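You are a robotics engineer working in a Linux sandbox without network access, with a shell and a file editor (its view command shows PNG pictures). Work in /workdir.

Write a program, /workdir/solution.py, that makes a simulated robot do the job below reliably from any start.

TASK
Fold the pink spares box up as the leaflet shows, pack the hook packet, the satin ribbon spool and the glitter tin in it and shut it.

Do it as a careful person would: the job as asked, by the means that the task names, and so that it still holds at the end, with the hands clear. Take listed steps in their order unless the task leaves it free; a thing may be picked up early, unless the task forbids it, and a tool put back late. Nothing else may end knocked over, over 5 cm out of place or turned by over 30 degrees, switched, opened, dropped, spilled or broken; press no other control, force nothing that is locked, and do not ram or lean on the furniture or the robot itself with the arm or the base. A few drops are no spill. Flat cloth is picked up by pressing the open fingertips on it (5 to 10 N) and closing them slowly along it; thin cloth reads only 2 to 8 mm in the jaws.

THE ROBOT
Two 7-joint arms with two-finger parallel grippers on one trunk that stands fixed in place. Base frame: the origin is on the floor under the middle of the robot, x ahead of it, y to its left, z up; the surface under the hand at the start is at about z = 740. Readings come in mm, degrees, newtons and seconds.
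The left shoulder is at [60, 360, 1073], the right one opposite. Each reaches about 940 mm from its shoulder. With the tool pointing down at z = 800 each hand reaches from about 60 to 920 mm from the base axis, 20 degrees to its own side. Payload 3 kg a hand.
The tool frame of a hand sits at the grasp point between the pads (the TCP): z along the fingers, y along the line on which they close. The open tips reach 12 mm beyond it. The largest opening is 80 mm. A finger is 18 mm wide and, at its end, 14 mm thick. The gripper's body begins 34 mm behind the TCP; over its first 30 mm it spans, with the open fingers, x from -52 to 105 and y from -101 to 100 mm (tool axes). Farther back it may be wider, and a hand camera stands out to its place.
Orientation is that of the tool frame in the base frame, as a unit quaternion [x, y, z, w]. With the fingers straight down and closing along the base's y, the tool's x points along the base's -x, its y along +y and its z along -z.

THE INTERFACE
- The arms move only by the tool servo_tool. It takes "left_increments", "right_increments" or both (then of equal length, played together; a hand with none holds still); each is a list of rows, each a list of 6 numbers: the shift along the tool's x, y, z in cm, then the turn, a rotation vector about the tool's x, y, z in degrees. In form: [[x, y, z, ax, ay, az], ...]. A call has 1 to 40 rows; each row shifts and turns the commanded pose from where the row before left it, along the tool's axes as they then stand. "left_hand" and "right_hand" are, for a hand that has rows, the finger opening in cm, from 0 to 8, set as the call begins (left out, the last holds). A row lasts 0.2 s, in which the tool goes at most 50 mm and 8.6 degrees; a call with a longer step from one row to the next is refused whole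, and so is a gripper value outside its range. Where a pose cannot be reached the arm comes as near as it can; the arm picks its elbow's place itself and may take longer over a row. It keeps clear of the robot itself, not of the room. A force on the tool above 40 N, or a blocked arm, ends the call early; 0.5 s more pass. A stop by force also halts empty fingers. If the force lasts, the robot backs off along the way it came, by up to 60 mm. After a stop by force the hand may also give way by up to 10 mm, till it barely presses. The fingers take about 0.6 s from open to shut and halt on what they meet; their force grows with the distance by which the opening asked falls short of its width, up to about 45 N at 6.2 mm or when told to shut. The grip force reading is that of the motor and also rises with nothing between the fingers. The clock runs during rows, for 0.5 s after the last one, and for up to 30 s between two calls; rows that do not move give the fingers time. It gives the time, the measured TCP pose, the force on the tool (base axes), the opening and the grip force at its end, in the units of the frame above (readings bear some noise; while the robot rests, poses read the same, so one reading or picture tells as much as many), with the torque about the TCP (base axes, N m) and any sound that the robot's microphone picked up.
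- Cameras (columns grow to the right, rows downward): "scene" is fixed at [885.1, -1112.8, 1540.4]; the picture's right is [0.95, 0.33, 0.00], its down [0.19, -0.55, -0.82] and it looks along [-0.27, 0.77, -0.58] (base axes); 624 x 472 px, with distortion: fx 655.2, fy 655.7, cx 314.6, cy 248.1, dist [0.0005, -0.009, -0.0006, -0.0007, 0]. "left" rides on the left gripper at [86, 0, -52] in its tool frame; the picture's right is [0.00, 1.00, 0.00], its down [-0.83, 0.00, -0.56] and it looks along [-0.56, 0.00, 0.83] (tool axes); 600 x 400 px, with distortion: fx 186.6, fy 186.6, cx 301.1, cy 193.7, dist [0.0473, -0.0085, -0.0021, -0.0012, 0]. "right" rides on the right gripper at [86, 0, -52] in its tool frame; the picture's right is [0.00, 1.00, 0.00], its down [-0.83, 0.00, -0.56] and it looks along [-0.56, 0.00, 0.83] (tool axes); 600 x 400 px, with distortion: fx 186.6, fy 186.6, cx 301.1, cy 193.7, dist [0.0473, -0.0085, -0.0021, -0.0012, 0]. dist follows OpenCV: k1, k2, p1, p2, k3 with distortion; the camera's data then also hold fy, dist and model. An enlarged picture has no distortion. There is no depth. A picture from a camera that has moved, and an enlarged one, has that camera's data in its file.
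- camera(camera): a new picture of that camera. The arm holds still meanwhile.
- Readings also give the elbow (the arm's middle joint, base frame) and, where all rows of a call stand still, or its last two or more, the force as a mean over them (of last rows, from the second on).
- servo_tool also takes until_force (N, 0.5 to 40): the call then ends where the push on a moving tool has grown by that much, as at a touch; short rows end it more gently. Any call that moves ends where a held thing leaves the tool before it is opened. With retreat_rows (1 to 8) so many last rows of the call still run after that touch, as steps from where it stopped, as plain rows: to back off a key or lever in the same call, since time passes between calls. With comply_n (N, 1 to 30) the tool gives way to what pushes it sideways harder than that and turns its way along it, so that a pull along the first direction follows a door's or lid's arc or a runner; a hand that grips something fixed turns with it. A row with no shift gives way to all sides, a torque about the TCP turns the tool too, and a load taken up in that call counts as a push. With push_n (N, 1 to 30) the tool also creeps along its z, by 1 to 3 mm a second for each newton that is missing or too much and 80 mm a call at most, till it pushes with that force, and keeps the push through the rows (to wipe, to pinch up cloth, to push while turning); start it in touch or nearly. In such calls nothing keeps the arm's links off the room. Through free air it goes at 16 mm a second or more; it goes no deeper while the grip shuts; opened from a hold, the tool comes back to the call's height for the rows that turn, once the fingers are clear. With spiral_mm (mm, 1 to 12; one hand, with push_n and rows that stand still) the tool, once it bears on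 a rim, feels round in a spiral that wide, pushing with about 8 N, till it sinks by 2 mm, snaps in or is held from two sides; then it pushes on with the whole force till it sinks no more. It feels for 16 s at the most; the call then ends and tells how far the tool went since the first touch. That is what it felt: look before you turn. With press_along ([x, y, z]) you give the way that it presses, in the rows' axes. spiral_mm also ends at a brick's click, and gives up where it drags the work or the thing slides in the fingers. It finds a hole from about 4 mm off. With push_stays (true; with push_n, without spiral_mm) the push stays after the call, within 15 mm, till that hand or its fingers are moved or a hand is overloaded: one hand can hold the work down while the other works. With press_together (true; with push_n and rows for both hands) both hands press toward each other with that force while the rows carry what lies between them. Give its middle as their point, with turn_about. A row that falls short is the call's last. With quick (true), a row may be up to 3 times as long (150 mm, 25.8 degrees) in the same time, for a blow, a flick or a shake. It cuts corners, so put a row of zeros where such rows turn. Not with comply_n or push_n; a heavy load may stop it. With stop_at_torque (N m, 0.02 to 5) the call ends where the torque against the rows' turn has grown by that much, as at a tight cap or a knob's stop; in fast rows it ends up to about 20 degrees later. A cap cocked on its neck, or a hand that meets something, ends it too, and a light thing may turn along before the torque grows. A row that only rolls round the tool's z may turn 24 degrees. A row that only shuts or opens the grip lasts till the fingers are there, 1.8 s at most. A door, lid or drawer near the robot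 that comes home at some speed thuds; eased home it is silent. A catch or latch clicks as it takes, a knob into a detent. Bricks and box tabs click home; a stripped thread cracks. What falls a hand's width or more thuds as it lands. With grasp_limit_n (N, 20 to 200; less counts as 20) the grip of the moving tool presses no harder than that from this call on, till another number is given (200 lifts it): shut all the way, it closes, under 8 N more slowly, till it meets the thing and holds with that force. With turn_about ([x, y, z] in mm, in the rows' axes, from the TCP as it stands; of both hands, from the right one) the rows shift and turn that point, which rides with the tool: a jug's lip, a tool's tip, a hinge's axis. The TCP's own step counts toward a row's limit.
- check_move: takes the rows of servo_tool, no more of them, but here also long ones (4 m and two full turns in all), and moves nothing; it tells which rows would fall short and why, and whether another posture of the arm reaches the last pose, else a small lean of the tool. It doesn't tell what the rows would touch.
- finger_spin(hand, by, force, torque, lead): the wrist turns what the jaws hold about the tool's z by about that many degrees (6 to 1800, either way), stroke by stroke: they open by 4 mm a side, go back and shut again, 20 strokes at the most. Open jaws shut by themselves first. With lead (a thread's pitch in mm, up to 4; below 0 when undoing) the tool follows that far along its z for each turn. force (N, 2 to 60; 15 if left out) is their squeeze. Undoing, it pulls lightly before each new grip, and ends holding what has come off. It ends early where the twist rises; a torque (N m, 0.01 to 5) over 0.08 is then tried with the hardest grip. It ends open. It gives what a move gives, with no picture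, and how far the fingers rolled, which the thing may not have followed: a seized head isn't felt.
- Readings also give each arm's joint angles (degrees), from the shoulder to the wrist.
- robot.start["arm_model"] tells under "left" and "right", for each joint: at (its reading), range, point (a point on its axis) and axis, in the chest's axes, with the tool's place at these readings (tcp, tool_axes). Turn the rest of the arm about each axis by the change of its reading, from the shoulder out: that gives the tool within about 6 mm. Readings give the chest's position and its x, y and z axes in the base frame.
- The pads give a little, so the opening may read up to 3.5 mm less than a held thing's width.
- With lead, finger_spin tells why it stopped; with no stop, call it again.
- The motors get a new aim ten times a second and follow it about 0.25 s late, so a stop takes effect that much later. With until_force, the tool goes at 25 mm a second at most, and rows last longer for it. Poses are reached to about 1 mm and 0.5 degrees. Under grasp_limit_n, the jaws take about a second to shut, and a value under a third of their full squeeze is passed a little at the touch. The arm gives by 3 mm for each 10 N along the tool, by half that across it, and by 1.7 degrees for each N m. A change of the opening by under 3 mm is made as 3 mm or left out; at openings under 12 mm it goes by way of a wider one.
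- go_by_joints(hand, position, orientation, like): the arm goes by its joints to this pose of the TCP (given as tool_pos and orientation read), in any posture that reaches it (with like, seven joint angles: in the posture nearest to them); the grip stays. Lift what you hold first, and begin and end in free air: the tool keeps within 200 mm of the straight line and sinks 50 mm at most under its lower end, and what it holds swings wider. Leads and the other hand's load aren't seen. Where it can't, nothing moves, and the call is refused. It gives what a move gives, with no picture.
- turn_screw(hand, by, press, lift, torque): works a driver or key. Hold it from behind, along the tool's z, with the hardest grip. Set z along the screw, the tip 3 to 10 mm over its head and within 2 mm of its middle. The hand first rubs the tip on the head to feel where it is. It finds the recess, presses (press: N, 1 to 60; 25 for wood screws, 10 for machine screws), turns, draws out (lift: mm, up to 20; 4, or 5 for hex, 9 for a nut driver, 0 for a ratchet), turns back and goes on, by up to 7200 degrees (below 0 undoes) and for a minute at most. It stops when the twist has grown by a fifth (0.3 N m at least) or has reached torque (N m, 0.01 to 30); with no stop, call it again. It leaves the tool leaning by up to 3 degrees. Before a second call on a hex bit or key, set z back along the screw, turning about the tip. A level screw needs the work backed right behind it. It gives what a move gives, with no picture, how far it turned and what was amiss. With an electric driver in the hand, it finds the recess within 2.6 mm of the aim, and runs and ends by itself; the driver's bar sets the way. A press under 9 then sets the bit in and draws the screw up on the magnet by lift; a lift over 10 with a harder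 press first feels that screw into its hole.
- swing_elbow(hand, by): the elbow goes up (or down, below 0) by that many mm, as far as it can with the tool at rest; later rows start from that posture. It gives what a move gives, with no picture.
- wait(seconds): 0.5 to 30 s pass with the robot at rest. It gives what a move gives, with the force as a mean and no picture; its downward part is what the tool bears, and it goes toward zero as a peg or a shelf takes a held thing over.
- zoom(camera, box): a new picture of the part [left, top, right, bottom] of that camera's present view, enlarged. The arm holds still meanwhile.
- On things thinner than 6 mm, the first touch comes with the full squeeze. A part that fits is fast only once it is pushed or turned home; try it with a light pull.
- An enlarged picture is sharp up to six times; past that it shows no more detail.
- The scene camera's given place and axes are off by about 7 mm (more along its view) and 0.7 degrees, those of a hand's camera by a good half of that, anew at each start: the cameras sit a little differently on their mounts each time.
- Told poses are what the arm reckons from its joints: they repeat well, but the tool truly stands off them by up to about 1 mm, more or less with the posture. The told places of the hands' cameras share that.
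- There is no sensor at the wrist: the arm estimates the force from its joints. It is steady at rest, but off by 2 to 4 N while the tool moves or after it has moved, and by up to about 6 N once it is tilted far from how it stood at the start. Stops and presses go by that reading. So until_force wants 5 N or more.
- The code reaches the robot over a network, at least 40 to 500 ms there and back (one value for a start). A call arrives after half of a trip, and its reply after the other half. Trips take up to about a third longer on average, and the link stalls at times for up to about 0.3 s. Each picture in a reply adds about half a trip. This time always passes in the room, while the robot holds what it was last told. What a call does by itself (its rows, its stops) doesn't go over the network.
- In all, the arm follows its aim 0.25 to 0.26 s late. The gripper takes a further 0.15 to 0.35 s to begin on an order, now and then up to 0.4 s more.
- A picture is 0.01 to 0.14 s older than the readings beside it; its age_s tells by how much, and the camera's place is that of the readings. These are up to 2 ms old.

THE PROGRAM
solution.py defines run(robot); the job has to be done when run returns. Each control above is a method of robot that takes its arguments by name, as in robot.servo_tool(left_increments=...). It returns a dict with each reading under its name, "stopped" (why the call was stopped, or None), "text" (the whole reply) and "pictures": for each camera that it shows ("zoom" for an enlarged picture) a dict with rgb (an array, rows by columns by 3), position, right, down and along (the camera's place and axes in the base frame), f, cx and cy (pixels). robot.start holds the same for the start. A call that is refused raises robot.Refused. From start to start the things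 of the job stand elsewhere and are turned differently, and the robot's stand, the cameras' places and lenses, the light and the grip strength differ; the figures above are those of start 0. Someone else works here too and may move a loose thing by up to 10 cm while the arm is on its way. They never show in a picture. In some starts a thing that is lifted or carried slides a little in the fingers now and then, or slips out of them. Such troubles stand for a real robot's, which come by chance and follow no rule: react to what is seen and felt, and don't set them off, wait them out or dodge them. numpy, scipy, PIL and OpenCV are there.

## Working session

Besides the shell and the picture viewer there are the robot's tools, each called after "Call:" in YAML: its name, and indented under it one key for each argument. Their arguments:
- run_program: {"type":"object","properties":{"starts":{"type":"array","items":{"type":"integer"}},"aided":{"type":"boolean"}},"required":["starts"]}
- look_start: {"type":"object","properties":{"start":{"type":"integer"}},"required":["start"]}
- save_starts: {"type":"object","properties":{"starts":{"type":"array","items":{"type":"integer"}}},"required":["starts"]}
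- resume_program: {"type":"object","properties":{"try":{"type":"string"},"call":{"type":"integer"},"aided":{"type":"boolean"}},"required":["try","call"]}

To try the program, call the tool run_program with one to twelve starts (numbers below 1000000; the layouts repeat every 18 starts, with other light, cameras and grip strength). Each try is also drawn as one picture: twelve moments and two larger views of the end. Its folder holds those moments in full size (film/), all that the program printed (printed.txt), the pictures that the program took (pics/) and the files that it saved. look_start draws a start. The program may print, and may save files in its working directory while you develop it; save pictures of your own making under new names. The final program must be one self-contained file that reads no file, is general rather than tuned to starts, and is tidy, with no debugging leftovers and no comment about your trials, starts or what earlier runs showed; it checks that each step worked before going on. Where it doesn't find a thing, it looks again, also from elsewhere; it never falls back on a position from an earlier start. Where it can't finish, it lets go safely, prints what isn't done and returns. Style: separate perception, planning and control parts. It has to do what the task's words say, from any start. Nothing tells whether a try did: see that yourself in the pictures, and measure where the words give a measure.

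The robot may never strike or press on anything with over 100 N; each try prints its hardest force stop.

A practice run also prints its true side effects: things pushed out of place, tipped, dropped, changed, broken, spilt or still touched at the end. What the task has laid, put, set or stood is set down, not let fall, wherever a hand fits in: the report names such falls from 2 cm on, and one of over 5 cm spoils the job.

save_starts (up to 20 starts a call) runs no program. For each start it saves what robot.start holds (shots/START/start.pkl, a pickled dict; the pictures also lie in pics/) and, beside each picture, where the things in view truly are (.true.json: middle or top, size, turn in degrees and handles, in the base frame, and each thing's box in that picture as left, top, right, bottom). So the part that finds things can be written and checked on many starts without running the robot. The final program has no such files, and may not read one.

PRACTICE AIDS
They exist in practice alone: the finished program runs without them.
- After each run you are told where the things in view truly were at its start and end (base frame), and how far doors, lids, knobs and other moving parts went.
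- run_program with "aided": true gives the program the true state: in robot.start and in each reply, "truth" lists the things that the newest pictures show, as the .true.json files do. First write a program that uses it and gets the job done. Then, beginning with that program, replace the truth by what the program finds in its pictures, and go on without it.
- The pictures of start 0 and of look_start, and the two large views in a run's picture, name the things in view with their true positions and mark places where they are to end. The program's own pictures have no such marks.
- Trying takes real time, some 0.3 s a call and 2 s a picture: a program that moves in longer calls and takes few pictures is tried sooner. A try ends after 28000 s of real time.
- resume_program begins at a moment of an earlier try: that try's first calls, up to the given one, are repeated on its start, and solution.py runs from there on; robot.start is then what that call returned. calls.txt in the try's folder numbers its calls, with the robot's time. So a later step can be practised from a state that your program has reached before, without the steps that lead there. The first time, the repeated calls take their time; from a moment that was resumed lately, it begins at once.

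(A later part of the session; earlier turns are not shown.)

```bash
cd /workdir; sed -n 1,345p src/c_plan.py
```

```text
# ======================================================================== planning: strokes
# A stroke is a list of legs; a leg is one servo call. All poses are in the box frame.

Key = namedtuple('Key', 'p R angles')                       # a pose, and the creases as they stand by then
Leg = namedtuple('Leg', 'keys opening options', defaults=(None, {}))
Way = namedtuple('Way', 'cost legs')                        # one way of making a stroke

HOVER = 125.0
WIDE = 80.0
RIM = 54.5


class Crease:
    """A level crease, and the stretch of card beyond it. Angles count from the table."""

    def __init__(self, hinge, out, length):
        self.hinge, self.out, self.length, self.along = hinge, out, length, np.cross(out, Z)

    @classmethod
    def of(cls, name, shift=0.0):
        panel = PANELS[name]
        return cls(panel.hinge + shift * np.cross(panel.out, Z), panel.out, ((panel.outline - panel.hinge) @ panel.out).max())

    def direction(self, angle):
        return self.out * np.cos(np.radians(angle)) + Z * np.sin(np.radians(angle))

    def face(self, angle, radius):
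        """The point of the card's outer face at this radius."""
        return self.hinge + radius * self.direction(angle) - CARD / 2 * self.direction(angle + 90)


def key(point, R, spot, angles):
    """The pose that brings a spot of the hand (tool frame) to a point."""
    return Key(point - R @ spot, R, angles)


def moved(k, shift):
    return Key(k.p + shift, k.R, k.angles)


def raised(k, height):
    return moved(k, height * Z)


def low_corner(R):
    """Where along the tool's x the fingertips are lowest."""
    return -HALF_PAD * np.sign(R[2, 0]) if abs(R[2, 0]) > 0.02 else 0.0


def hold_ways(places, headings, leans, opening=WIDE, height=CARD, force=28):
    """Ways to press the box on the table with both fingertips."""
    ways = []
    for (x, y), angle, lean in itertools.product(places, headings, leans):
        R = pointing_down(heading(angle))
        R = leaned(R, R[:, 0], lean)
        down = key(vec(x, y, height), R, vec(low_corner(R), 0, TIP), None)
        keys = [moved(raised(down, 14), -gap * R[:, 2]) for gap in (HOVER - 14, 36, 16)] + [raised(down, h) for h in (14, 5, 0)]
        ways.append(Way(abs(lean) / 20, [Leg(keys, opening, {'hold': force})]))
    return ways


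def view_ways(target, headings, height, lean=0):
    """Ways to hold a hand's camera over a point, with the camera to the side of these headings."""
    ways = []
    for (rank, angle), ahead in itertools.product(enumerate(headings), (70, 20, 120)):
        R = leaned(pointing_down(heading(angle - 90)), heading(angle), lean)
        ways.append(Way(rank / 2 + abs(ahead - 70) / 50, [Leg([Key(target + ahead * heading(angle) + height * Z, R, {})], WIDE)]))
    return ways


class Pusher:
    """A flat of a fingertip that faces a crease from outside: the pad of the outer finger, or the flanks of both."""

    def __init__(self, crease, flip, sway, folded, opening=0):
        self.crease, self.flip, self.folded, self.opening = crease, flip, folded, opening
        self.upright = leaned(pointing_down(flip * (crease.out if opening else crease.along)), crease.along, sway)
        self.thickness = FINGER if opening else 2 * HALF_PAD

    def at(self, point, tilt, angle):
        R = leaned(self.upright, self.crease.out, tilt)
        if self.opening:
            return key(point, R, vec(low_corner(R), self.flip * self.opening / 2, TIP), self.folded(angle))
        return key(point, R, vec(-HALF_PAD * np.sign(R[:, 0] @ self.crease.out), 0, TIP), self.folded(angle))

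    def by_edge(self, tilt, steps):
        """Keys at (distance out, height) from the foot of the flat panel's edge."""
        edge = self.crease.face(0, self.crease.length)
        return [self.at(edge + out * self.crease.out + height * Z, tilt, 0) for out, height in steps]

    def push(self, angle, tilt, depth):
        """The key that has the card at an angle: up to about upright by its edge, beyond that by its face."""
        crease = self.crease
        if angle < 90 - tilt:
            point = crease.face(angle, crease.length) - depth * (rot(crease.along, -tilt) @ Z)
        else:
            point = crease.face(angle, crease.length - depth)
            point = point - max(self.thickness * np.sin(np.radians(angle + tilt - 180)), 0) * crease.direction(angle + 90)
        return self.at(point, tilt, angle)


def prise_ways(name, angles, shifts, squeeze, peaks):
    """Ways to take a flat panel up by friction on its edge, and again with a lower bite, so that the crease keeps a bend."""
    ways = []
    for shift, flip, sway, opening in itertools.product(shifts, (1, -1), (0, 10, -10), (WIDE, 62)):
        pad = Pusher(Crease.of(name, shift), flip, sway, lambda angle: {**angles, name: angle}, opening)
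        tilt = np.degrees((CARD + 1.1) / opening)       # just enough for the inner finger to clear the card
        by_edge = partial(pad.by_edge, tilt)
        push, again = ({'push': -force * pad.crease.out} for force in (squeeze, squeeze - 4))
        first, second = ([pad.push(a, tilt, 1.5) for a in np.linspace(0, top, rows + 1)[1:]] for top, rows in zip(peaks, (6, 9)))
        legs = [Leg(by_edge([(10, HOVER), (7, 22)]), opening), Leg(by_edge([(7, 8), (7, 2), (7, 0), (4, -0.5), (1, -0.5)])),
                Leg(by_edge([(1, -0.5)]) * 7, None, push), Leg(first, None, push),
                Leg(by_edge([(3, 19), (11, 12), (11, 3), (9, 0), (5, -0.3), (3, -0.3)])),
                Leg(by_edge([(3, -0.3)]) * 6, None, again), Leg(second, None, {**again, 'dwell': 2}),
                Leg(by_edge([(-5, 21), (3, 16), (10, 16), (10, 45), (10, HOVER)]))]
        ways.append(Way(abs(sway) / 8 + abs(shift - shifts[0]) / 60 + 2 * (opening < WIDE), legs))
    return ways


def overfold_ways(name, angles, shifts, peak, force):
    """Ways to push a raised panel over and press it down, so that it springs back to about upright."""
    ways = []
    for shift, flip, lean in itertools.product(shifts, (1, -1), (12, 22)):
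        flank = Pusher(Crease.of(name, shift), flip, 0, lambda angle: {**angles, name: angle})
        crease = flank.crease

        def arc(steps):
            return [flank.push(a, np.interp(a, (35, 75), (2, lean)), 9) for a in steps]

        low = max(angles.get(name, 0) - 14, 12)
        start = moved(arc([low])[0], 9 * crease.out)
        press = -force * crease.direction(90 - (180 - peak) / 2)
        back = arc(np.linspace(peak, 70, 7)[1:])
        legs = [Leg([raised(start, HOVER), raised(start, 25), raised(start, 6), start], 0),
                Leg(arc(np.linspace(low, peak, 22)), None, {'press': press} if force else {'dwell': 5}),
                Leg(back + [raised(back[-1], 45), raised(back[-1], HOVER - 30)])]
        ways.append(Way(abs(lean - 12) / 20 + abs(shift - shifts[0]) / 60, legs))
    return ways


def outside(name, state, y, x=0.0):
    """Where a point of a panel's outer face, given as on the flat blank, is in this state."""
    R, t = panel_frames(state)[name]
    return R @ vec(x, y, 0) + t


def swing_ways(angles):
    """Ways to stand the back wall up by pushing the far end of the lid from behind."""
    ways = []
    crease = Crease(PANELS['back'].hinge, Y, 174.5)
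    for x, flip, tilt in itertools.product((0, 30, -30), (1, -1), (33, 25, 42)):
        flank = Pusher(Crease(crease.hinge + x * X, Y, crease.length), flip, 0, lambda angle: {**angles, 'back': angle})

        def arc(steps):
            return [flank.push(a, np.interp(a, (55, 90), (tilt, 20)), np.interp(a, (25, 90), (16, 13))) for a in steps]

        up, down = arc(np.linspace(angles['back'], 89, 16)), arc(np.linspace(89, 46, 8)[1:])
        start, end = moved(up[0], 22 * Y), moved(down[-1], 16 * Y)
        above = moved(start, -60 * start.R[:, 2])
        legs = [Leg([raised(above, 30), above, start], 0), Leg(up, None, {'dwell': 6}), Leg(down + [end, raised(end, 60)])]
        ways.append(Way(abs(x) / 60 + abs(tilt - 33) / 15, legs))
    return ways


def shut_ways(angles):
    """Ways to swing the lid over with the rear finger, tuck its flap in with the front one and press it home."""
    ways = []
    back, lid, flap = (angles.get(name, 0) for name in ('back', 'lid', 'flap'))
    for x, flip in itertools.product((0, 20, -20, 40, -40), (1, -1)):
        def tool(tilt):
            return leaned(pointing_down(flip * Y), Y, tilt)

        def rear(back, lid, depth, tilt, opening, gap=0.0, flap=flap):
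            state = {**angles, 'back': back, 'lid': lid, 'flap': flap}
            point = outside('lid', state, 241 - depth, x)
            if back + lid < 90 - tilt:
                point = outside('lid', state, 241, x) + depth * tool(tilt)[:, 2]
            return key(point + gap * flip * tool(tilt)[:, 1], tool(tilt), vec(0, flip * opening / 2, TIP), state)

        def front(back, lid, flap, radius=32):
            state = {**angles, 'back': back, 'lid': lid, 'flap': flap}
            tip = outside('flap', state, 241 + radius, x)
            along = unit(outside('lid', state, 118) - outside('lid', state, 241))
            foot = outside('lid', state, 241, x) + np.cross(X, along)
            foot = foot + along * ((tip - foot) @ along)
            span = foot + along * np.sqrt(66 ** 2 - ((tip - foot) ** 2).sum()) - tip
            return key(tip, tool(-np.degrees(np.arctan2(span[2], span[1]))), vec(0, -flip * 33, TIP), state)

        start = rear(back, lid, 11, 46, WIDE, 22)
        above = moved(start, -60 * start.R[:, 2])
        stand = [rear(a, lid, np.interp(a, (45, 90), (11, 20)), np.interp(a, (45, 90), (46, 20)), WIDE) for a in np.linspace(back, 90, 10)]
        over = [rear(90, a, np.interp(a, (5, 50), (20, 38)), 20, WIDE) for a in np.linspace(lid, 58, 15)[1:]]
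        tuck = [front(*step) for step in ((90, 60, flap), (89, 61, flap + 8), (87, 63, 70), (86, 65, 80), (85, 66, 90), (85, 67, 99), (85, 68, 107),
                                          (85, 70, 111), (85, 73, 111), (85, 76, 111, 30), (85, 79, 110, 25), (85, 82, 106, 20), (85, 85, 95, 14))]
        held = tuck[-1].p + tuck[-1].R @ vec(0, flip * 33, TIP)
        clear = key(held, tool(0), vec(0, flip * WIDE / 2, TIP), tuck[-1].angles)
        home = [rear(85, a, 62, np.interp(a, (86, 92), (0, 10)), WIDE, flap=90) for a in np.linspace(87, 95, 6)]
        legs = [Leg([raised(above, 30), above, start], WIDE), Leg(stand + over), Leg(tuck[:1] * 2, 66), Leg(tuck[1:]), Leg([clear], WIDE),
                Leg(home, None, {'release': True, 'dwell': 1}), Leg([raised(home[-1], h) for h in (0, 6, 14, 30, 90)])]
        ways.append(Way(abs(x) / 60, legs))
    return ways


def steer_legs(name, spot, reach, flip, states, back, dwell):
    """Grips a standing panel at a spot, the fingers along reach (both as on the flat blank), and steers it."""
    held = np.column_stack([np.cross(flip * Z, reach), flip * Z, reach])

    def at(state, short=0.0):
        R, t = panel_frames(state)[name]
        return Key(R @ (spot - short * reach) + t, R @ held, state)

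    start, end = at(states[0]), at(back[-1])
    return [Leg([raised(at(states[0], 35), 60), at(states[0], 35), start], 34), Leg([start], 0, {'grasp_limit_n': 20}),
            Leg([at(s) for s in states[1:]], None, {'dwell': dwell}), Leg([at(s) for s in back]), Leg([end], 30),
            Leg([at(back[-1], 35), raised(at(back[-1], 35), 60)])]


def ear_ways(name, angles, peak=147):
    """Ways to turn an ear inward round its upright crease."""
    panel = PANELS[name]
    sign = np.sign(panel.hinge[0])
    spot = vec(sign * 127, panel.hinge[1] + 42 * panel.out[1], CARD / 2)
    angles = {**angles, panel.parent: min(angles[panel.parent], 87)}
    states = [{**angles, name: a} for a in np.linspace(angles.get(name, 0), peak, 19)]
    back = [{**angles, name: a} for a in np.linspace(peak, 0.6 * peak, 8)[1:]]
    return [Way(abs(sway) / 10, steer_legs(name, spot, rot(Z, sway) @ (-sign * X), flip, states, back, 4))
            for flip in (1, -1) for sway in (0, 12, -12)]


def rolled(angles, front, top, inner):
    return {**angles, 'front': front, 'top': top, 'inner': inner}


def lift_front_ways(angles):
    """Ways to raise the front wall some way by the upright inner wall."""
    bend = vec(angles['top'], angles['inner'])
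    states = [rolled(angles, front, *bend * min((112 - front) / bend.sum(), 1)) for front in np.linspace(angles.get('front', 0), 48, 13)]
    return [Way(abs(sway) / 10 + abs(x) / 60, steer_legs('inner', vec(x, -163, CARD / 2), rot(Z, sway) @ Y, flip, states, states[-2:6:-2], 3))
            for flip in (1, -1) for x in (0, 25, -25, 50, -50) for sway in (0, 12, -12)]


def lift_back_ways(angles):
    """Ways to raise the back wall and the lid some way by a wing."""
    states = [{**angles, 'back': back} for back in np.linspace(angles.get('back', 0), 60, 16)]
    return [Way(abs(sway - 26) / 10, steer_legs(name, vec(sign * 111, 185, CARD / 2), rot(Z, sign * sway) @ (-sign * X), flip, states, states[-2:6:-2], 4))
            for name, sign in (('wing+', 1), ('wing-', -1)) for flip in (1, -1) for sway in (26, 18, 32)]


def roll_front_ways(angles):
    """Ways to stand the front wall up with one pad, roll the inner wall over the ears with the other and press it home."""
    # The tip of the outer pad (y, z), the tilt of the hand, its opening, and the inner crease by then.
    closing = [(-71, 50, 38, 66, 95), (-71, 50, 38, 56, 95), (-71, 50, 38, 46, 95), (-71, 50, 38, 36, 95)]
    sinking = [(-70.5, 48, 34, 36, 95), (-70, 46, 30, 36, 95), (-70, 44, 27, 36, 95), (-70, 42, 24, 36, 100), (-70, 40, 22, 36, 105)]
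    pinching = [(-70, 35, 17, 30, 120), (-70, 30, 12, 24, 135), (-69.5, 24, 6, 18, 150), (-69, 16, 0, 14, 170)]
    knuckle = 51 + 7 * np.cos(np.radians(angles['top']))
    closing, sinking, pinching = ([(y, z - (58 - knuckle) * (z - 16) / 34, *rest) for y, z, *rest in steps] for steps in (closing, sinking, pinching))
    ways = []
    for flip, x, sway in itertools.product((1, -1), (0, 25, -25, 48, -48), (0, 12, -12)):
        def at(y, z, tilt, opening, roll, front=88):
            R = leaned(leaned(pointing_down(-flip * Y), X, sway * min(tilt / 20, 1)), -Y, tilt)
            return key(vec(x, y, z), R, vec(0, flip * opening / 2, TIP), rolled(angles, front, 0, roll))

        def behind(front, gap=0.0):
            slope, steep = np.radians(front), np.radians(max(front, 62))
            y, z = vec(-68, 1.5) + knuckle * vec(-np.cos(slope), np.sin(slope)) + 10.5 * vec(np.cos(steep), -np.sin(steep))
            return at(y - gap, z, np.interp(front, (20, 60), (28, 38)), WIDE, 100, front)

        start = behind(angles['front'], 14)
        legs = [Leg([raised(start, 90), raised(start, 20), start], WIDE), Leg([behind(a) for a in np.linspace(angles['front'], 87, 14)])]
        legs += [Leg([at(*step)], step[3], {'grasp_limit_n': 200}) for step in closing]
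        legs += [Leg([at(*step) for step in sinking], None, {'dwell': 1})]
        legs += [Leg([at(*step)] * 2, step[3]) for step in pinching]
        pinch = legs[-1].keys[-1]
        legs += [Leg([pinch] * 4, 8, {'snap': Y}), Leg([raised(pinch, 10), raised(pinch, HOVER - 15)])]
        ways.append(Way(abs(sway) / 10 + abs(x) / 60, legs))
    return ways


def move_ways(angles, shift, turn):
    """Ways to slide the box over the table: by its front wall once that stands, else under two fingertips."""
    shares = np.linspace(0, 1, int(max(np.linalg.norm(shift) / 12, abs(turn) / 4)) + 2)

    def along(grip):
        return [Key(rot(Z, share * turn) @ grip.p + share * shift, rot(Z, share * turn) @ grip.R, {}) for share in shares]

    ways = []
    if angles.get('front', 0) > 80:
        for x, flip, sway in itertools.product((0, 45, -45), (1, -1), (0, 15, -15)):
            grip = Key(vec(x, -63, 40), leaned(pointing_down(flip * Y), X, sway), angles)
            keys = along(grip)
            legs = [Leg([raised(grip, HOVER - 30), raised(grip, 20), grip], 36), Leg([grip], 0, {'grasp_limit_n': 20}), Leg(keys),
                    Leg(keys[-1:], 36), Leg([raised(keys[-1], HOVER - 30)])]
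            ways.append(Way(abs(x) / 60 + abs(sway) / 10, legs))
    else:
        for cost, (down,) in hold_ways([(0, 0), (0, 50), (0, 105)], range(0, 360, 45), (0, 15, -15)):
            keys, push = along(down.keys[-1]), {'push': -14 * Z}
            legs = [Leg([k._replace(angles=angles) for k in down.keys], WIDE), Leg(keys[:1] * 3, None, push), Leg(keys, None, push),
                    Leg([raised(keys[-1], h) for h in (6, 16, HOVER)])]
            ways.append(Way(cost + abs(down.keys[-1].p[1]) / 100, legs))
    return ways


# A grip on a thing: the side of its outline that the jaws close across (0 its length, 1 its width) and the hand's lean.
Grip = namedtuple('Grip', 'across lean')
GRIP_HEIGHT = 12.0
# For each grip on the packet, where the things go in the box and the heading along which the jaws close there.
SLOTS = ({PACKET: (-12, 31, 0), SPOOL: (-24, -21, 0), TIN: (47, -2, 90)},
         {PACKET: (34, 20, 0), SPOOL: (-22, -24, 0), TIN: (-31, 30, 0)})


def gripping(foot, closing, lean, angles):
    R = pointing_down(heading(closing))
    return key(foot + GRIP_HEIGHT * Z, leaned(R, R[:, 0], lean), (TIP - 5) * Z, angles)


def pick_ways(box, thing, grip):
    """Ways to take a thing up from the table."""
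    width = SHAPES[thing.name][grip.across]
    closings = thing.yaw - box.yaw + 90 * grip.across + np.arange(0, 360, 180 if thing.name == PACKET else 10)
    ways = []
    for closing, play in itertools.product(closings, (20, 11)):
        down = gripping(box.from_world(thing.foot), closing, grip.lean, box.angles)
        above = [moved(raised(down, 14), -gap * down.R[:, 2]) for gap in (95, 40, 12)]
        legs = [Leg(above, width + play), Leg([raised(down, 14), down], None, {'until_force': 14}), Leg([down], 0, {'grasp_limit_n': 24}),
                Leg([raised(down, 14), above[1], moved(above[1], -35 * down.R[:, 2])])]
        ways.append(Way(abs(grip.lean) / 8 + (play < 20), legs))
    return ways


def free_slots(name, grip, packed, wanted):
    """Places in the box (as things in its frame) and closing headings that leave room for the jaws, the best first."""
    slots = []
    for dx, dy, closing in itertools.product(range(-96, 97, 6), range(-60, 61, 6), (0, 90)):
        thing = Thing(name, vec(wanted[0] + dx, wanted[1] + dy, CARD), closing - 90 * grip.across)
        jaws = thing.foot + np.outer((1, -1), heading(closing)) * (SHAPES[name][grip.across] / 2 + 13)
        outline = thing.outline()
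        if (np.abs(outline[:, :2] - (0, 1.5)) < (76, 52)).all() and (np.abs(jaws[:, :2] - (0, 1.5)) < (67, 43)).all():
            if all(other.beyond_outline(outline).min() > 4 and other.beyond_outline(jaws).min() > 10 for other in packed):
                slots.append((np.hypot(dx, dy) / 8 + 2 * (closing != wanted[2]), thing, closing))
    return sorted(slots, key=lambda slot: slot[0])[:4]


def place_ways(angles, grip, slots):
    """Ways to set a thing down in the box. The hand leans less there, to clear the rim, so the thing may touch with an edge first."""
```

```bash
cd /workdir; sed -n 346,671p src/c_plan.py
```

```text
    ways, tilt = [], np.radians(0.65 * abs(grip.lean))
    for (cost, thing, closing), flip, short in itertools.product(slots, (0, 180), (0, 3, 6)):
        width, depth = np.roll(SHAPES[thing.name][:2], grip.across)
        higher = GRIP_HEIGHT * (np.cos(tilt) - 1) + depth / 2 * np.sin(tilt) + short
        down = gripping(thing.foot + higher * Z, closing + flip, 0.35 * grip.lean, angles)
        legs = [Leg([raised(down, 85), raised(down, 55)], width), Leg([raised(down, h) for h in (30, 12, 4, 0)]),
                Leg([down] * 2, width + 9), Leg([raised(down, h) for h in (15, 50, 110)])]
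        ways.append(Way(cost + short / 3, legs))
    return ways


# ======================================================================== planning: the steps of the leaflet

class Stroke(namedtuple('Stroke', 'what ways holds creases least leaves')):
    """What a hand does while the other holds the box, and the angles at which it should leave the creases."""

    def done(self, box):
        return sum(box.angles.get(name, 0) for name in self.creases) >= self.least


ROUND = range(0, 360, 45)
LEANS = (0, 18, -18, 34, -34)
ON_BACK = hold_ways([(x, 104) for x in (-52, 0, 52)], (90, 270), (0, 10, -10))
ON_LID = hold_ways([(x, 160) for x in (-25, 0, 25)], (0, 180), (0, 15, -15))
ON_RIM = hold_ways([(x, -62) for x in (-25, 0, 25)], (0, 180), (0, 15, -15, 28, -28), 60, RIM)
ASTRIDE_RIM = hold_ways([(x, -62) for x in (-66, -33, 0, 33, 66)], ROUND, LEANS + (45, -45), 0, RIM, 20)
ON_CORNER = hold_ways([(x, -71) for x in (-82, 82)], range(0, 360, 15), (45, -45), 0, RIM, 20)


def raising(name, holds, shifts, prise, overfold, leaves):
    """Prises a panel up (with a force, to two angles) and folds it over (to an angle, then with a force)."""
    return [Stroke(f'prise up the {name}', lambda angles: prise_ways(name, angles, shifts, *prise), holds, [name], 5, {name: 16}),
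            Stroke(f'fold the {name} over', lambda angles: overfold_ways(name, angles, shifts, *overfold), holds, [name], leaves[name] - 16, leaves)]


def side_step(tag, sign):
    holds = hold_ways([(-sign * x, 0) for x in (15, 35, 52)], (60, 90, 120, 240, 270, 300), (0, 12, -12, 24, -24, 36, -36), 56)
    leaves = {'side' + tag: 87, 'front ear' + tag: -29, 'back ear' + tag: -29}
    return raising('side' + tag, holds, (0, 22, -22, 42, -42), (11, (32, 35)), (140, 26), leaves)


def ear_step(name, holds):
    return [Stroke(f'turn the {name} in', partial(ear_ways, name), holds, [name], 68, {name: 85})]


def front_step():
    """The inner wall hangs on two creases close together; either of them may take the first bend."""
    locked = {name: 90 for name in ('front', 'top', 'inner', 'side+', 'side-', 'front ear+', 'front ear-')}
    double, shifts = ['top', 'inner'], (0, 12, -12)
    return [Stroke('prise up the inner wall', lambda angles: prise_ways('inner', angles, shifts, 15, (42, 56)), ON_BACK, double, 17, {'top': 24, 'inner': 6}),
            Stroke('fold the inner wall over', lambda angles: overfold_ways('inner', {**angles, 'top': 0}, shifts, 146, 0), ON_BACK, double, 60, {'top': 60, 'inner': 20}),
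            Stroke('lift the front wall', lift_front_ways, ON_BACK, ['front'], 13, {'front': 20}),
            Stroke('roll the inner wall in', roll_front_ways, ON_BACK, ['front'], 82, locked)]


def wing_step(tag, sign):
    holds = hold_ways([(-sign * x, y) for x in (18, 42) for y in (150, 190)], range(0, 360, 30), LEANS, 50)
    return raising('wing' + tag, holds, (0, 12, -12), (12, (35, 38)), (157, 0), {'wing' + tag: 90})


def flap_step():
    holds = hold_ways([(x, y) for x in (-35, 0, 35) for y in (143, 170)], ROUND, LEANS, 50)
    return raising('flap', holds, (0, 35, -35), (13, (35, 38)), (104, 0), {'flap': 55})


def folding_steps():
    """Rows of strokes, in order. Panels that face each other are all prised up before any of them stands in the way."""
    both = (('+', 1), ('-', -1))
    sides, lid_parts = [side_step(*side) for side in both], [wing_step(*side) for side in both] + [flap_step()]
    on_lid = {sign: hold_ways([(-sign * x, y) for x, y in ((0, 215), (45, 215), (45, 180))], ROUND, LEANS, 50) for _, sign in both}
    back = [Stroke('lift the back wall', lift_back_ways, ASTRIDE_RIM, ['back'], 15, {'back': 23}),
            Stroke('stand the back wall up', swing_ways, ASTRIDE_RIM, ['back'], 31, {'back': 38})]
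    return [sides[0][:1], *sides[::-1], *[ear_step('front ear' + tag, ON_LID + ON_BACK) for tag, _ in both], front_step(),
            *[ear_step('back ear' + tag, ON_RIM + on_lid[sign]) for tag, sign in both],
            lid_parts[0][:1], lid_parts[1][:1], *lid_parts[::-1], back]


SHUT = [Stroke('shut the lid', shut_ways, ON_CORNER, ['lid'], 84, {'back': 88, 'lid': 93, 'flap': 86, 'back ear+': 90, 'back ear-': 90})]


# ======================================================================== planning: arms

Choice = namedtuple('Choice', 'cost hand legs postures')
Pair = namedtuple('Pair', 'cost work hold')
Transfer = namedtuple('Transfer', 'cost grip pick slots')
Route = namedtuple('Route', 'first elbow rest')             # poses (given as postures), the posture to take after them, more poses
SWIVELS = (0, 35, -25)
FORBIDDEN = 100
COMFORTABLE = 11
MOVES = sorted([(length * heading(angle), turn) for length in (0, 30, 60, 100, 145) for angle in (range(0, 360, 30) if length else [0])
                for turn in (0, 18, -18, 40, -40)][1:], key=lambda move: np.linalg.norm(move[0]) + 2.5 * abs(move[1]))


def shortfall(gap, least, wanted):
    """A cost that grows as a gap falls below the wanted one, and forbids it under the least."""
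    return np.where(gap < least, FORBIDDEN + least - gap, 4 * (np.maximum(wanted - gap, 0) / (wanted - least)) ** 2)


def held_keys(way):
    """The keys of a stroke during which the other hand holds the box."""
    return [k for leg in itertools.takewhile(lambda leg: 'release' not in leg.options, way.legs) for k in leg.keys]


def like(choice, ways):
    """The ways in which the hand is turned about as in a choice."""
    return [way for way in ways if (way.legs[0].keys[0].R * choice.legs[0].keys[0].R).sum() > 2.85]


def openings(way):
    """The opening of the jaws at each key."""
    widths = itertools.accumulate((leg.opening for leg in way.legs), lambda last, new: last if new is None else new)
    return [width for width, leg in zip(widths, way.legs) for _ in leg.keys]


class Planner:
    """Chooses among ways, hands and postures those that keep clear of limits, card, room and the other arm."""

    def __init__(self, start):
        self.arms = {hand: Arm(start, hand) for hand in HANDS}
        self.room = None
        self.failures = []      # choices that have gone wrong; those like them are avoided

    def rate(self, hand, box, ways, states=None, but=None):
        """All ways in all elbow swivels: their choices, and the balls that the arm sweeps."""
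        arm = self.arms[hand]
        keys = [[k for leg in way.legs for k in leg.keys] for way in ways]
        local, turned = np.array([[k.p for k in row] for row in keys]), np.array([[k.R for k in row] for row in keys])
        p, R = box.to_world(local), box.R @ turned
        fingers = p[:, :, None] + finger_balls(np.array([openings(way) for way in ways])) @ R.transpose(0, 1, 3, 2)
        palm = p[:, :, None] + HAND_BALLS[:, :3] @ R.transpose(0, 1, 3, 2)
        spread = [0]
        for i in range(1, p.shape[1]):
            if i == p.shape[1] - 1 or np.abs(p[:, i] - p[:, spread[-1]]).max() > 12 or p[0, i, 2] < p[0, i + 1, 2] - 8:
                spread.append(i)

        cost = np.array([way.cost for way in ways], float)
        for failure in filter(None, self.failures):
            first = failure.legs[0].keys[0]
            cost += 6 * (failure.hand == hand) * (np.linalg.norm(local[:, 0] - first.p, axis=1) < 20) * ((turned[:, 0] * first.R).sum((1, 2)) > 2.95)
        card = np.inf
        for i in spread:
            bulk, radii = box.from_world(palm[:, i]), HAND_RADII
            if states:
                bulk, radii = np.concatenate([bulk, box.from_world(fingers[:, i, :4])], 1), np.concatenate([radii, FINGER_RADII[:4]])
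            for angles in states or [keys[0][i].angles]:
                card = np.minimum(card, (distance_to_card(bulk, angles) - radii).min(1))
        cost += shortfall(card, -1, 7) + shortfall((self.room.distance(fingers[:, spread], but) - FINGER_RADII).min((1, 2)), -1, 7)
        cost += shortfall((self.room.distance(palm[:, spread], but) - HAND_RADII).min((1, 2)), 3, 25)
        if 'hold' in ways[0].legs[0].options:
            cost += shortfall(self.room.on_table(fingers[:, -1, 4:]).min(1), -15, 15)

        hopeful = np.argsort(cost)[:max(1, (cost < FORBIDDEN).sum())]
        chosen, swivel = np.tile(hopeful, len(SWIVELS)), np.repeat(SWIVELS, len(hopeful))
        q, first_miss = arm.postures(p[chosen, 0], R[chosen, 0], swivel)
        path, misses = arm.track(p[chosen], R[chosen], q)
        miss = np.maximum(misses.max(1), first_miss)
        balls = np.stack([arm.balls(path[:, i]) for i in spread], 1)
        links, radii = balls[:, :, len(HAND_RADII):], ARM_RADII[len(HAND_RADII):]
        cost = cost[chosen] + np.abs(swivel) / 50 + np.where(miss > 1.5, FORBIDDEN + miss, 0) + shortfall(arm.margin(path).min(1), 3, 18)
        cost += shortfall((balls[..., 2] - ARM_RADII).min((1, 2)) - box.origin[2], 21, 30)
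        cost += shortfall((self.room.distance(links) - radii).min((1, 2)), 5, 35)
        held = np.array(spread) < len(held_keys(ways[0]))
        return [Choice(c, hand, ways[i].legs, q) for c, i, q in zip(cost, chosen, path)], balls[:, held]

    def ranked(self, hand, box, ways, **options):
        """The choices that are not forbidden (or else the least bad one), the best first, with their sweeps."""
        choices, balls = self.rate(hand, box, ways, **options)
        costs = np.array([c.cost for c in choices])
        order = np.argsort(costs)[:max(1, (costs < FORBIDDEN).sum())]
        return [choices[i] for i in order], balls[order]

    def alone(self, box, ways, hands=HANDS, **options):
        return min((self.ranked(hand, box, ways, **options)[0][0] for hand in hands), key=lambda c: c.cost)

    def pair(self, box, works, holds, present=None, limit=FORBIDDEN):
        """The best stroke together with the best hold for the other hand. A present hold is kept if it serves."""
        states = list({tuple(round(a / 20) for a in k.angles.values()): k.angles for k in held_keys(works[0])}.values())
        best = Pair(limit, None, None)
        for strokes, sweeps in sorted((self.ranked(hand, box, works) for hand in HANDS), key=lambda found: found[0][0].cost):
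            if strokes[0].cost - 3 * (present is not None) > best.cost:
                continue
            grips, stands = self.ranked(other(strokes[0].hand), box, holds, states=states)
            costs = np.array([c.cost - 3 * (present is not None and c.legs is present.legs and c.hand == present.hand) for c in grips])
            for stroke, sweep in zip(strokes[:30], sweeps):
                hopeful, total = np.arange(len(grips)), stroke.cost + costs
                for part in (sweep[[sweep[:, 0, 2].argmin()]], sweep[::4], sweep):
                    hopeful = hopeful[total < best.cost]
                    total = stroke.cost + costs[hopeful] + 2 * shortfall(gap_between(part, stands[hopeful, -1]), 11, 30)
                if any('release' in leg.options for leg in stroke.legs):
                    total += 2 * shortfall(np.minimum(*(gap_between(sweep[-1:], stands[hopeful, i]) for i in (0, 1))), 11, 30)
                if len(hopeful) and total.min() < best.cost:
                    best = Pair(total.min(), stroke, grips[hopeful[total.argmin()]])
        return best

    def beside(self, box, works, hand, others):
        """The best stroke for a hand while the other arm stands in a given posture."""
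        strokes, sweeps = self.ranked(hand, box, works)
        stand = self.arms[other(hand)].balls(others[None])
        costs = [c.cost + 2 * shortfall(gap_between(sweep, stand)[0], 6, 30) for c, sweep in zip(strokes[:30], sweeps)]
        return strokes[np.argmin(costs)]._replace(cost=min(costs))

    def strain(self, box, strokes, limit=np.inf):
        """By how much a row of strokes is harder than is comfortable, counted up to a limit."""
        boxes = itertools.accumulate(strokes[:-1], lambda box, stroke: box.changed(stroke.leaves), initial=box)
        total = 0.0
        for stroke, state in reversed(list(zip(strokes, boxes))):
            total += max(self.pair(state, stroke.ways(state.angles), stroke.holds, limit=min(limit - total + COMFORTABLE, FORBIDDEN)).cost - COMFORTABLE, 0)
            if total >= limit - 1e-6:
                return limit
        return total

    def may_move(self, box, shift, turn):
        """Whether the box can slide that way without touching anything or leaving the table."""
        card = np.concatenate([EDGE_SAMPLES[name][0][::2] @ R.T + t for name, (R, t) in panel_frames(box.angles).items() if name != 'top'])
        places = [box.changed(shift=share * shift, turn=share * turn) for share in np.linspace(0, 1, 7)]
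        gaps = self.room.distance(np.array([place.to_world(card) for place in places]))
        edges = [self.room.on_table(place.to_world(PANELS['base'].outline)).min() for place in places]
        return bool((gaps >= np.minimum(gaps[0] - 1, 9)).all()) and min(edges) >= min(edges[0], 12)

    def better_place(self, box, strain):
        """A move of the box that lowers the strain of what comes next, and the stroke that makes it; None if there is none."""
        least, best, since = strain(box, np.inf) - 3, None, 0
        for shift, turn in MOVES:
            since += best is not None
            if least < 2 or since > 70:
                break
            if self.may_move(box, shift, turn):
                cost = strain(box.changed(shift=shift, turn=turn), min(least, FORBIDDEN / 2))
                if cost < min(least, FORBIDDEN / 2):
                    drag = self.alone(box, move_ways(box.angles, shift, turn))
                    if drag.cost < 2 * COMFORTABLE:
                        least, best = cost - 1, (shift, turn, drag)
        return best

    def transfer(self, box, thing, packed, layout):
        """The best grip on a thing, with the strokes that pick it up and set it down in the box."""
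        best = Transfer(FORBIDDEN, None, None, None)
        for across in (0, 1) if thing.name == PACKET else (0,):
            slots = free_slots(thing.name, Grip(across, 0), packed, SLOTS[across if thing.name == PACKET else layout][thing.name])
            for lean, hand in itertools.product((0, 11, -11, 21, -21, 28, -28, 35, -35), HANDS) if slots else ():
                if abs(lean) / 8 < best.cost:
                    grip = Grip(across, lean)
                    pick = self.alone(box, pick_ways(box, thing, grip), (hand,), but=thing.name)
                    if pick.cost < best.cost:
                        place = self.alone(box, place_ways(box.angles, grip, slots), (hand,), states=[box.angles], but=thing.name)
                        best = min(best, Transfer(pick.cost + place.cost, grip, pick, slots), key=lambda found: found.cost)
        return best

    def bulk(self, reading):
        """Centres and radii of balls that cover both arms as they stand."""
        centres = []
        for hand, arm in self.arms.items():
            p, R = tool_pose(reading, hand)
            centres += [arm.balls(vec(*reading[hand + '_joint angles'])[None])[0], p + finger_balls(reading[hand + '_grip_width']) @ R.T]
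        return np.concatenate(centres), np.tile(np.concatenate([ARM_RADII + 3, FINGER_RADII + 4]), 2)

    def park(self, q, outward=0):
        """A posture drawn back high on the arm's own side, with the hand turned as it is in q."""
        return vec(8 - outward, -30, 0, 146, 0, 64, np.clip(q[6], -180, 90))

    def clearance(self, hand, q, others, box):
        """For a table of postures, how far the arm is from the other one, the room and the card."""
        arm, flat = self.arms[hand], q.reshape(-1, 7)
        p, R, _, _ = arm.forward(flat)
        balls = arm.balls(flat)
        tips = p[:, None] + np.outer((-1, 0, 1), 40 * Y) @ R.transpose(0, 2, 1)
        bulk, radii = np.concatenate([tips, balls], 1), np.concatenate([[22] * 3, ARM_RADII])
        gaps = np.minimum(self.room.distance(bulk), bulk[..., 2] - box.origin[2]) - radii
        low = bulk[..., 2] < box.origin[2] + 320
        gaps[low] = np.minimum(gaps[low], distance_to_card(box.from_world(bulk[low]), box.angles) + 10 - np.broadcast_to(radii, low.shape)[low])
        return np.minimum(gaps.min(1), gap_between(self.arms[other(hand)].balls(others[None]), balls)).reshape(q.shape[:-1])

    def detours(self, hand, start, goal):
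        """Groups of rows of stops between two postures, the simplest first."""
        arm = self.arms[hand]

        def shifted(q, shift):
            p, R, _, _ = arm.forward(q[None])
            return arm.inverse(p + shift + 50 * unit(arm.shoulder - p[0]), R, q[None], 8)[0][0]

        def rolled_like(q, model):
            return np.append(q[:6], model[6])

        yield [[]]
        up, down = shifted(start, 110 * Z), shifted(goal, 110 * Z)
        yield [[up], [down], [up, down], [rolled_like(down, start), down], [up, rolled_like(up, goal)], [self.park(start)]] + [
            before + [self.park(start, outward), self.park(goal, outward)] + after
            for outward in (0, 30) for before in ([], [up]) for after in ([], [down])]
        for height in (40, 160):
            shifts = [130 * heading(angle) + height * Z for angle in ROUND]
            ups, downs = ([[shifted(q, shift)] for shift in shifts] for q in (start, goal))
            parks = [self.park(start, 15), self.park(goal, 15)]
            yield ups + downs + [before + after for before, after in zip(ups, downs)] + [before + parks + after for before, after in zip(ups, downs)]

    def route(self, hand, start, goal, others, box):
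        """A clear way for an arm to a posture, or None. The servo does not steer the elbow, so that may have to be set on the way."""
        arm, count = self.arms[hand], 30
        enough = min(self.clearance(hand, np.array([start, goal]), others, box).min(), 30) - 2
        best, widest = None, min(enough, 4) - 1
        for group in self.detours(hand, start, goal):
            lines = np.array([arm.spread([start, *stops, goal], count) for stops in group])
            p, R = (part.reshape(lines.shape[:2] + part.shape[1:]) for part in arm.forward(lines.reshape(-1, 7))[:2])
            (onward, miss), (backward, back_miss) = arm.track(p, R, lines[:, 0]), arm.track(p[:, ::-1], R[:, ::-1], lines[:, -1])
            backward = backward[:, ::-1]
            before, after, amid = self.clearance(hand, np.array([onward, backward, (onward + backward) / 2]), others, box)
            before, after = np.where(miss < 4, before, -np.inf), np.where(back_miss[:, ::-1] < 4, after, -np.inf)
            roomy = np.min([before, after, amid], 0) - 25
            switched = np.min([np.minimum.accumulate(before, 1), np.minimum.accumulate(after[:, ::-1], 1)[:, ::-1], roomy], 0)
            plain = [arm.apart(q, goal) < 14 and np.abs(q - goal).max() < 12 for q in onward[:, -1]]
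            for i in range(len(group)):
                at = np.argmax(np.minimum(switched[i], enough) + np.minimum(roomy[i], 60) / 60 + np.minimum(np.abs(backward[i, :, 1]), 20) / 4)
                gap = before[i].min() if plain[i] else switched[i, at]
                if gap > widest + 1:
                    best, widest = Route(lines[i], None, None) if plain[i] else Route(lines[i, :at + 1], backward[i, at], lines[i, at:]), gap
                if widest >= enough:
                    return best
        return best

    def out_of_the_way(self, choice, start, idle, may_stay):
        """Where the idle arm should stand for a stroke of the other and the trip to it: parked, or as it does."""
        arm = self.arms[other(choice.hand)]
        sweep = self.arms[choice.hand].balls(np.concatenate([np.linspace(start, choice.postures[0], 12), choice.postures[::3]]))
        places = np.array([idle] + [self.park(idle, outward) for outward in (0, 20, 40, 60)])
        balls = arm.balls(places)
        gaps = np.minimum(gap_between(sweep, balls), 2 * (self.room.distance(balls) - ARM_RADII).min(1))
        return places[np.argmax(np.append(min(gaps[0], 40) + 30 if may_stay else -np.inf, np.minimum(gaps[1:], 70)))]
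```

```bash
cd /workdir; cat src/d_ctrl.py
```

```text
# ======================================================================== control: the hands

GIVE = vec(0.15, 0.15, 0.3)     # how far the tool yields to a force along its axes, in mm/N


def row(a, b):
    """The servo row that leads from one pose to another."""
    turn = Rotation.from_matrix(a[1].T @ b[1]).as_rotvec(degrees=True)
    return np.concatenate([a[1].T @ (b[0] - a[0]) / 10, turn]).tolist()


class Hands:
    """Moves the arms and keeps their latest readings."""

    def __init__(self, robot, planner):
        self.robot, self.planner = robot, planner
        self.reading = dict(robot.start)
        self.aim = {hand: self.pose(hand) for hand in HANDS}
        self.holding = None
        self.clicks = 0         # heard since the present stroke began

    def note(self, reply):
        self.clicks += str(reply.get('heard')).count('click')
        self.reading.update(reply)
        return reply

    def pose(self, hand):
        return tool_pose(self.reading, hand)

    def width(self, hand):
        return self.reading[hand + '_grip_width']

    def joints(self, hand):
        return np.array(self.reading[hand + '_joint angles'], float)

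    def force(self, hand):
        return np.array(self.reading[hand + '_ft_force'], float)

    def wait(self, seconds):
        self.note(self.robot.wait(seconds=seconds))

    def servo(self, hand, poses, opening=None, step=36, turn=8, **options):
        """Takes a hand through poses (base frame). Tells whether it got to the last one."""
        path = [self.aim[hand]]
        for pose in poses:
            path += between(path[-1], pose, step, turn)
        if opening is not None:
            options[hand + '_hand'] = opening / 10
        done, jolts = 0, 0
        while done < len(path) - 1:
            part = [self.aim[hand]] + path[done + 1:done + 41]
            options[hand + '_increments'] = [row(a, b) for a, b in zip(part, part[1:])]
            reply = self.note(self.robot.servo_tool(**options))
            if reply['stopped'] or any('out of reach' in name for name in reply):
                self.aim[hand] = self.pose(hand)
                jolts += 1
                if 'limit' in (reply['stopped'] or ''):
                    self.press_again(other(hand))
                if not reply['stopped'] or 'until_force' in options or jolts > 1:
                    return False
                nearest = np.argmin([np.linalg.norm(p - self.aim[hand][0]) for p, _ in part])
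                path = [self.aim[hand]] + between(self.aim[hand], part[nearest], step, turn) + path[done + nearest + 1:]
                done = 0
            else:
                done += len(part) - 1
                self.aim[hand] = part[-1]
        return True

    def travel(self, hand, q, box, pace=60):
        """Takes an arm to a posture by a clear way. Tells whether it got there."""
        arm = self.planner.arms[hand]
        if np.abs(q - self.joints(hand)).max() < 0.3:
            return True
        for _ in range(2):
            route = self.planner.route(hand, self.joints(hand), q, self.joints(other(hand)), box)
            if route is None:
                return False
            if self.glide(hand, route.first, pace) and (route.elbow is None or self.set_elbow(hand, route.elbow) and self.glide(hand, route.rest, pace)):
                if arm.apart(self.joints(hand), q) < 28:
                    return True
        return False

    def glide(self, hand, line, pace):
        """Takes a hand through the poses of a row of postures."""
        arm = self.planner.arms[hand]
        return len(line) < 2 or self.servo(hand, list(zip(*arm.forward(arm.spread(line)[1:])[:2])), step=pace, turn=pace / 3.75, quick=True)

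    def set_elbow(self, hand, q):
        p, R = self.aim[hand]
        try:
            reply = self.note(self.robot.go_by_joints(hand=hand, position=p.tolist(), orientation=Rotation.from_matrix(R).as_quat().tolist(), like=q.tolist()))
        except self.robot.Refused:
            return False
        if reply['stopped']:
            self.aim[hand] = self.pose(hand)
        return not reply['stopped'] and self.planner.arms[hand].apart(self.joints(hand), q) < 28

    def park(self, hand, box):
        q = self.planner.park(self.joints(hand))
        return np.abs(q - self.joints(hand))[[1, 3]].max() < 12 or self.travel(hand, q, box)

    def bring(self, choice, box, pace=60):
        """Takes a hand to the start of its stroke, after moving the other one if that is idle and in the way."""
        hand, idle = choice.hand, other(choice.hand)
        if self.holding is None:
            aside = self.planner.out_of_the_way(choice, self.joints(hand), self.joints(idle), True)
            if not (self.travel(idle, aside, box) or self.park(hand, box) and self.travel(idle, aside, box)):
                return False
        return self.travel(hand, choice.postures[0], box, pace)

    def follow(self, hand, box, legs):
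        """Plays the legs of a stroke. What a push feels of the card shifts the box for the legs after it."""
        self.clicks = 0
        for leg in legs:
            options = dict(leg.options)
            dwell, push, press, snap, release, _ = (options.pop(name, None) for name in ('dwell', 'push', 'press', 'snap', 'release', 'hold'))
            if release:
                self.lift_holder()
            if push is not None:
                push = box.R @ push
                options.update(push_n=float(np.linalg.norm(push)), press_along=(self.aim[hand][1].T @ unit(push)).tolist())
            if not self.servo(hand, [box.place(k) for k in leg.keys], leg.opening, **options):
                return False
            if push is not None:
                shift = self.crept(hand, push)
                if all(k is leg.keys[0] for k in leg.keys):
                    box.origin = box.origin + shift
                    if np.linalg.norm(shift) > 14:
                        return False
            if press is not None:
                self.press(hand, box.R @ press, rows=22)
            if snap is not None:
                self.snap(hand, box.R @ snap)
            if dwell:
                self.wait(dwell)
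        return True

    def snap(self, hand, toward):
        """Presses the pinched front wall down with the palm, rocking the hand a little, till its tabs click; then lets go."""
        (p, R), sunk = self.aim[hand], 0.0
        for i in range(12):
            if self.clicks >= 2:
                break
            sunk += np.clip((35 - self.force(hand)[2]) / 3.5, 0, 6)
            self.servo(hand, [(p - sunk * Z, leaned(R, toward, min(i, 4 + i // 8)))] * (2 if i < 3 else 8))
        self.servo(hand, [(p - (sunk - 5) * Z, R)], 34)
        self.aim[hand] = self.pose(hand)

    def back_off(self, hand, opening=None):
        """Gets a hand clear after a stroke that was cut short."""
        p, R = self.aim[hand] = self.pose(hand)
        if opening is not None:
            self.servo(hand, [(p, R)], opening)
            p, R = self.aim[hand] = self.pose(hand)
        self.servo(hand, [(p + 8 * Z - gap * R[:, 2], R) for gap in (0, 25, max(TABLE_Z + HOVER - p[2], 40))])

    def crept(self, hand, force):
        """How far a push has taken the hand along its force. The aim is put right by that."""
        p, R = self.aim[hand]
        give = R @ (GIVE * (R.T @ force))
        shift = unit(force) * (unit(force) @ (self.pose(hand)[0] + give - p))
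        self.aim[hand] = p + shift, R
        return shift

    def press(self, hand, force, rows, shift=0.0, **options):
        p, R = self.aim[hand]
        self.aim[hand] = p + shift, R
        options[hand + '_increments'] = [row((p, R), self.aim[hand])] + [[0] * 6] * (rows - 1)
        self.note(self.robot.servo_tool(push_n=float(np.linalg.norm(force)), press_along=(R.T @ unit(force)).tolist(), **options))
        self.crept(hand, force)

    def hold(self, box, choice):
        """Presses the box on the table and leaves the push standing."""
        if not self.follow(choice.hand, box, choice.legs):
            return False
        self.holding, self.foothold = choice, self.pose(choice.hand)[0]
        self.press_again(choice.hand)
        return abs(self.pose(choice.hand)[0][2] - box.place(choice.legs[0].keys[-1])[0][2]) < 7

    def press_again(self, hand):
        """Renews the push of a holding hand. The arm yields sideways under it, and that is taken back."""
        if self.holding is not None and self.holding.hand == hand:
            force = self.holding.legs[0].options['hold']
            self.press(hand, -force * Z, rows=4)
            drift = self.foothold - self.pose(hand)[0] + GIVE[0] * self.force(hand)
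            self.press(hand, -force * Z, rows=3, shift=np.clip(drift, -6, 6) * vec(1, 1, 0), push_stays=True)

    def let_go(self, box):
        """Ends a hold. The working hand leaves first, since it may be in the holder's way."""
        if self.holding is not None:
            holder, worker = self.holding.hand, other(self.holding.hand)
            self.travel(worker, self.planner.out_of_the_way(self.holding, self.joints(holder), self.joints(worker), False), box)
            self.lift_holder()

    def lift_holder(self):
        if self.holding is not None:
            hand, self.holding = self.holding.hand, None
            p, R = self.aim[hand]
            self.servo(hand, [(p + height * Z - gap * R[:, 2], R) for height, gap in ((5, 0), (16, 0), (16, 16), (16, HOVER - 14))])
            self.aim[hand] = self.pose(hand)
```

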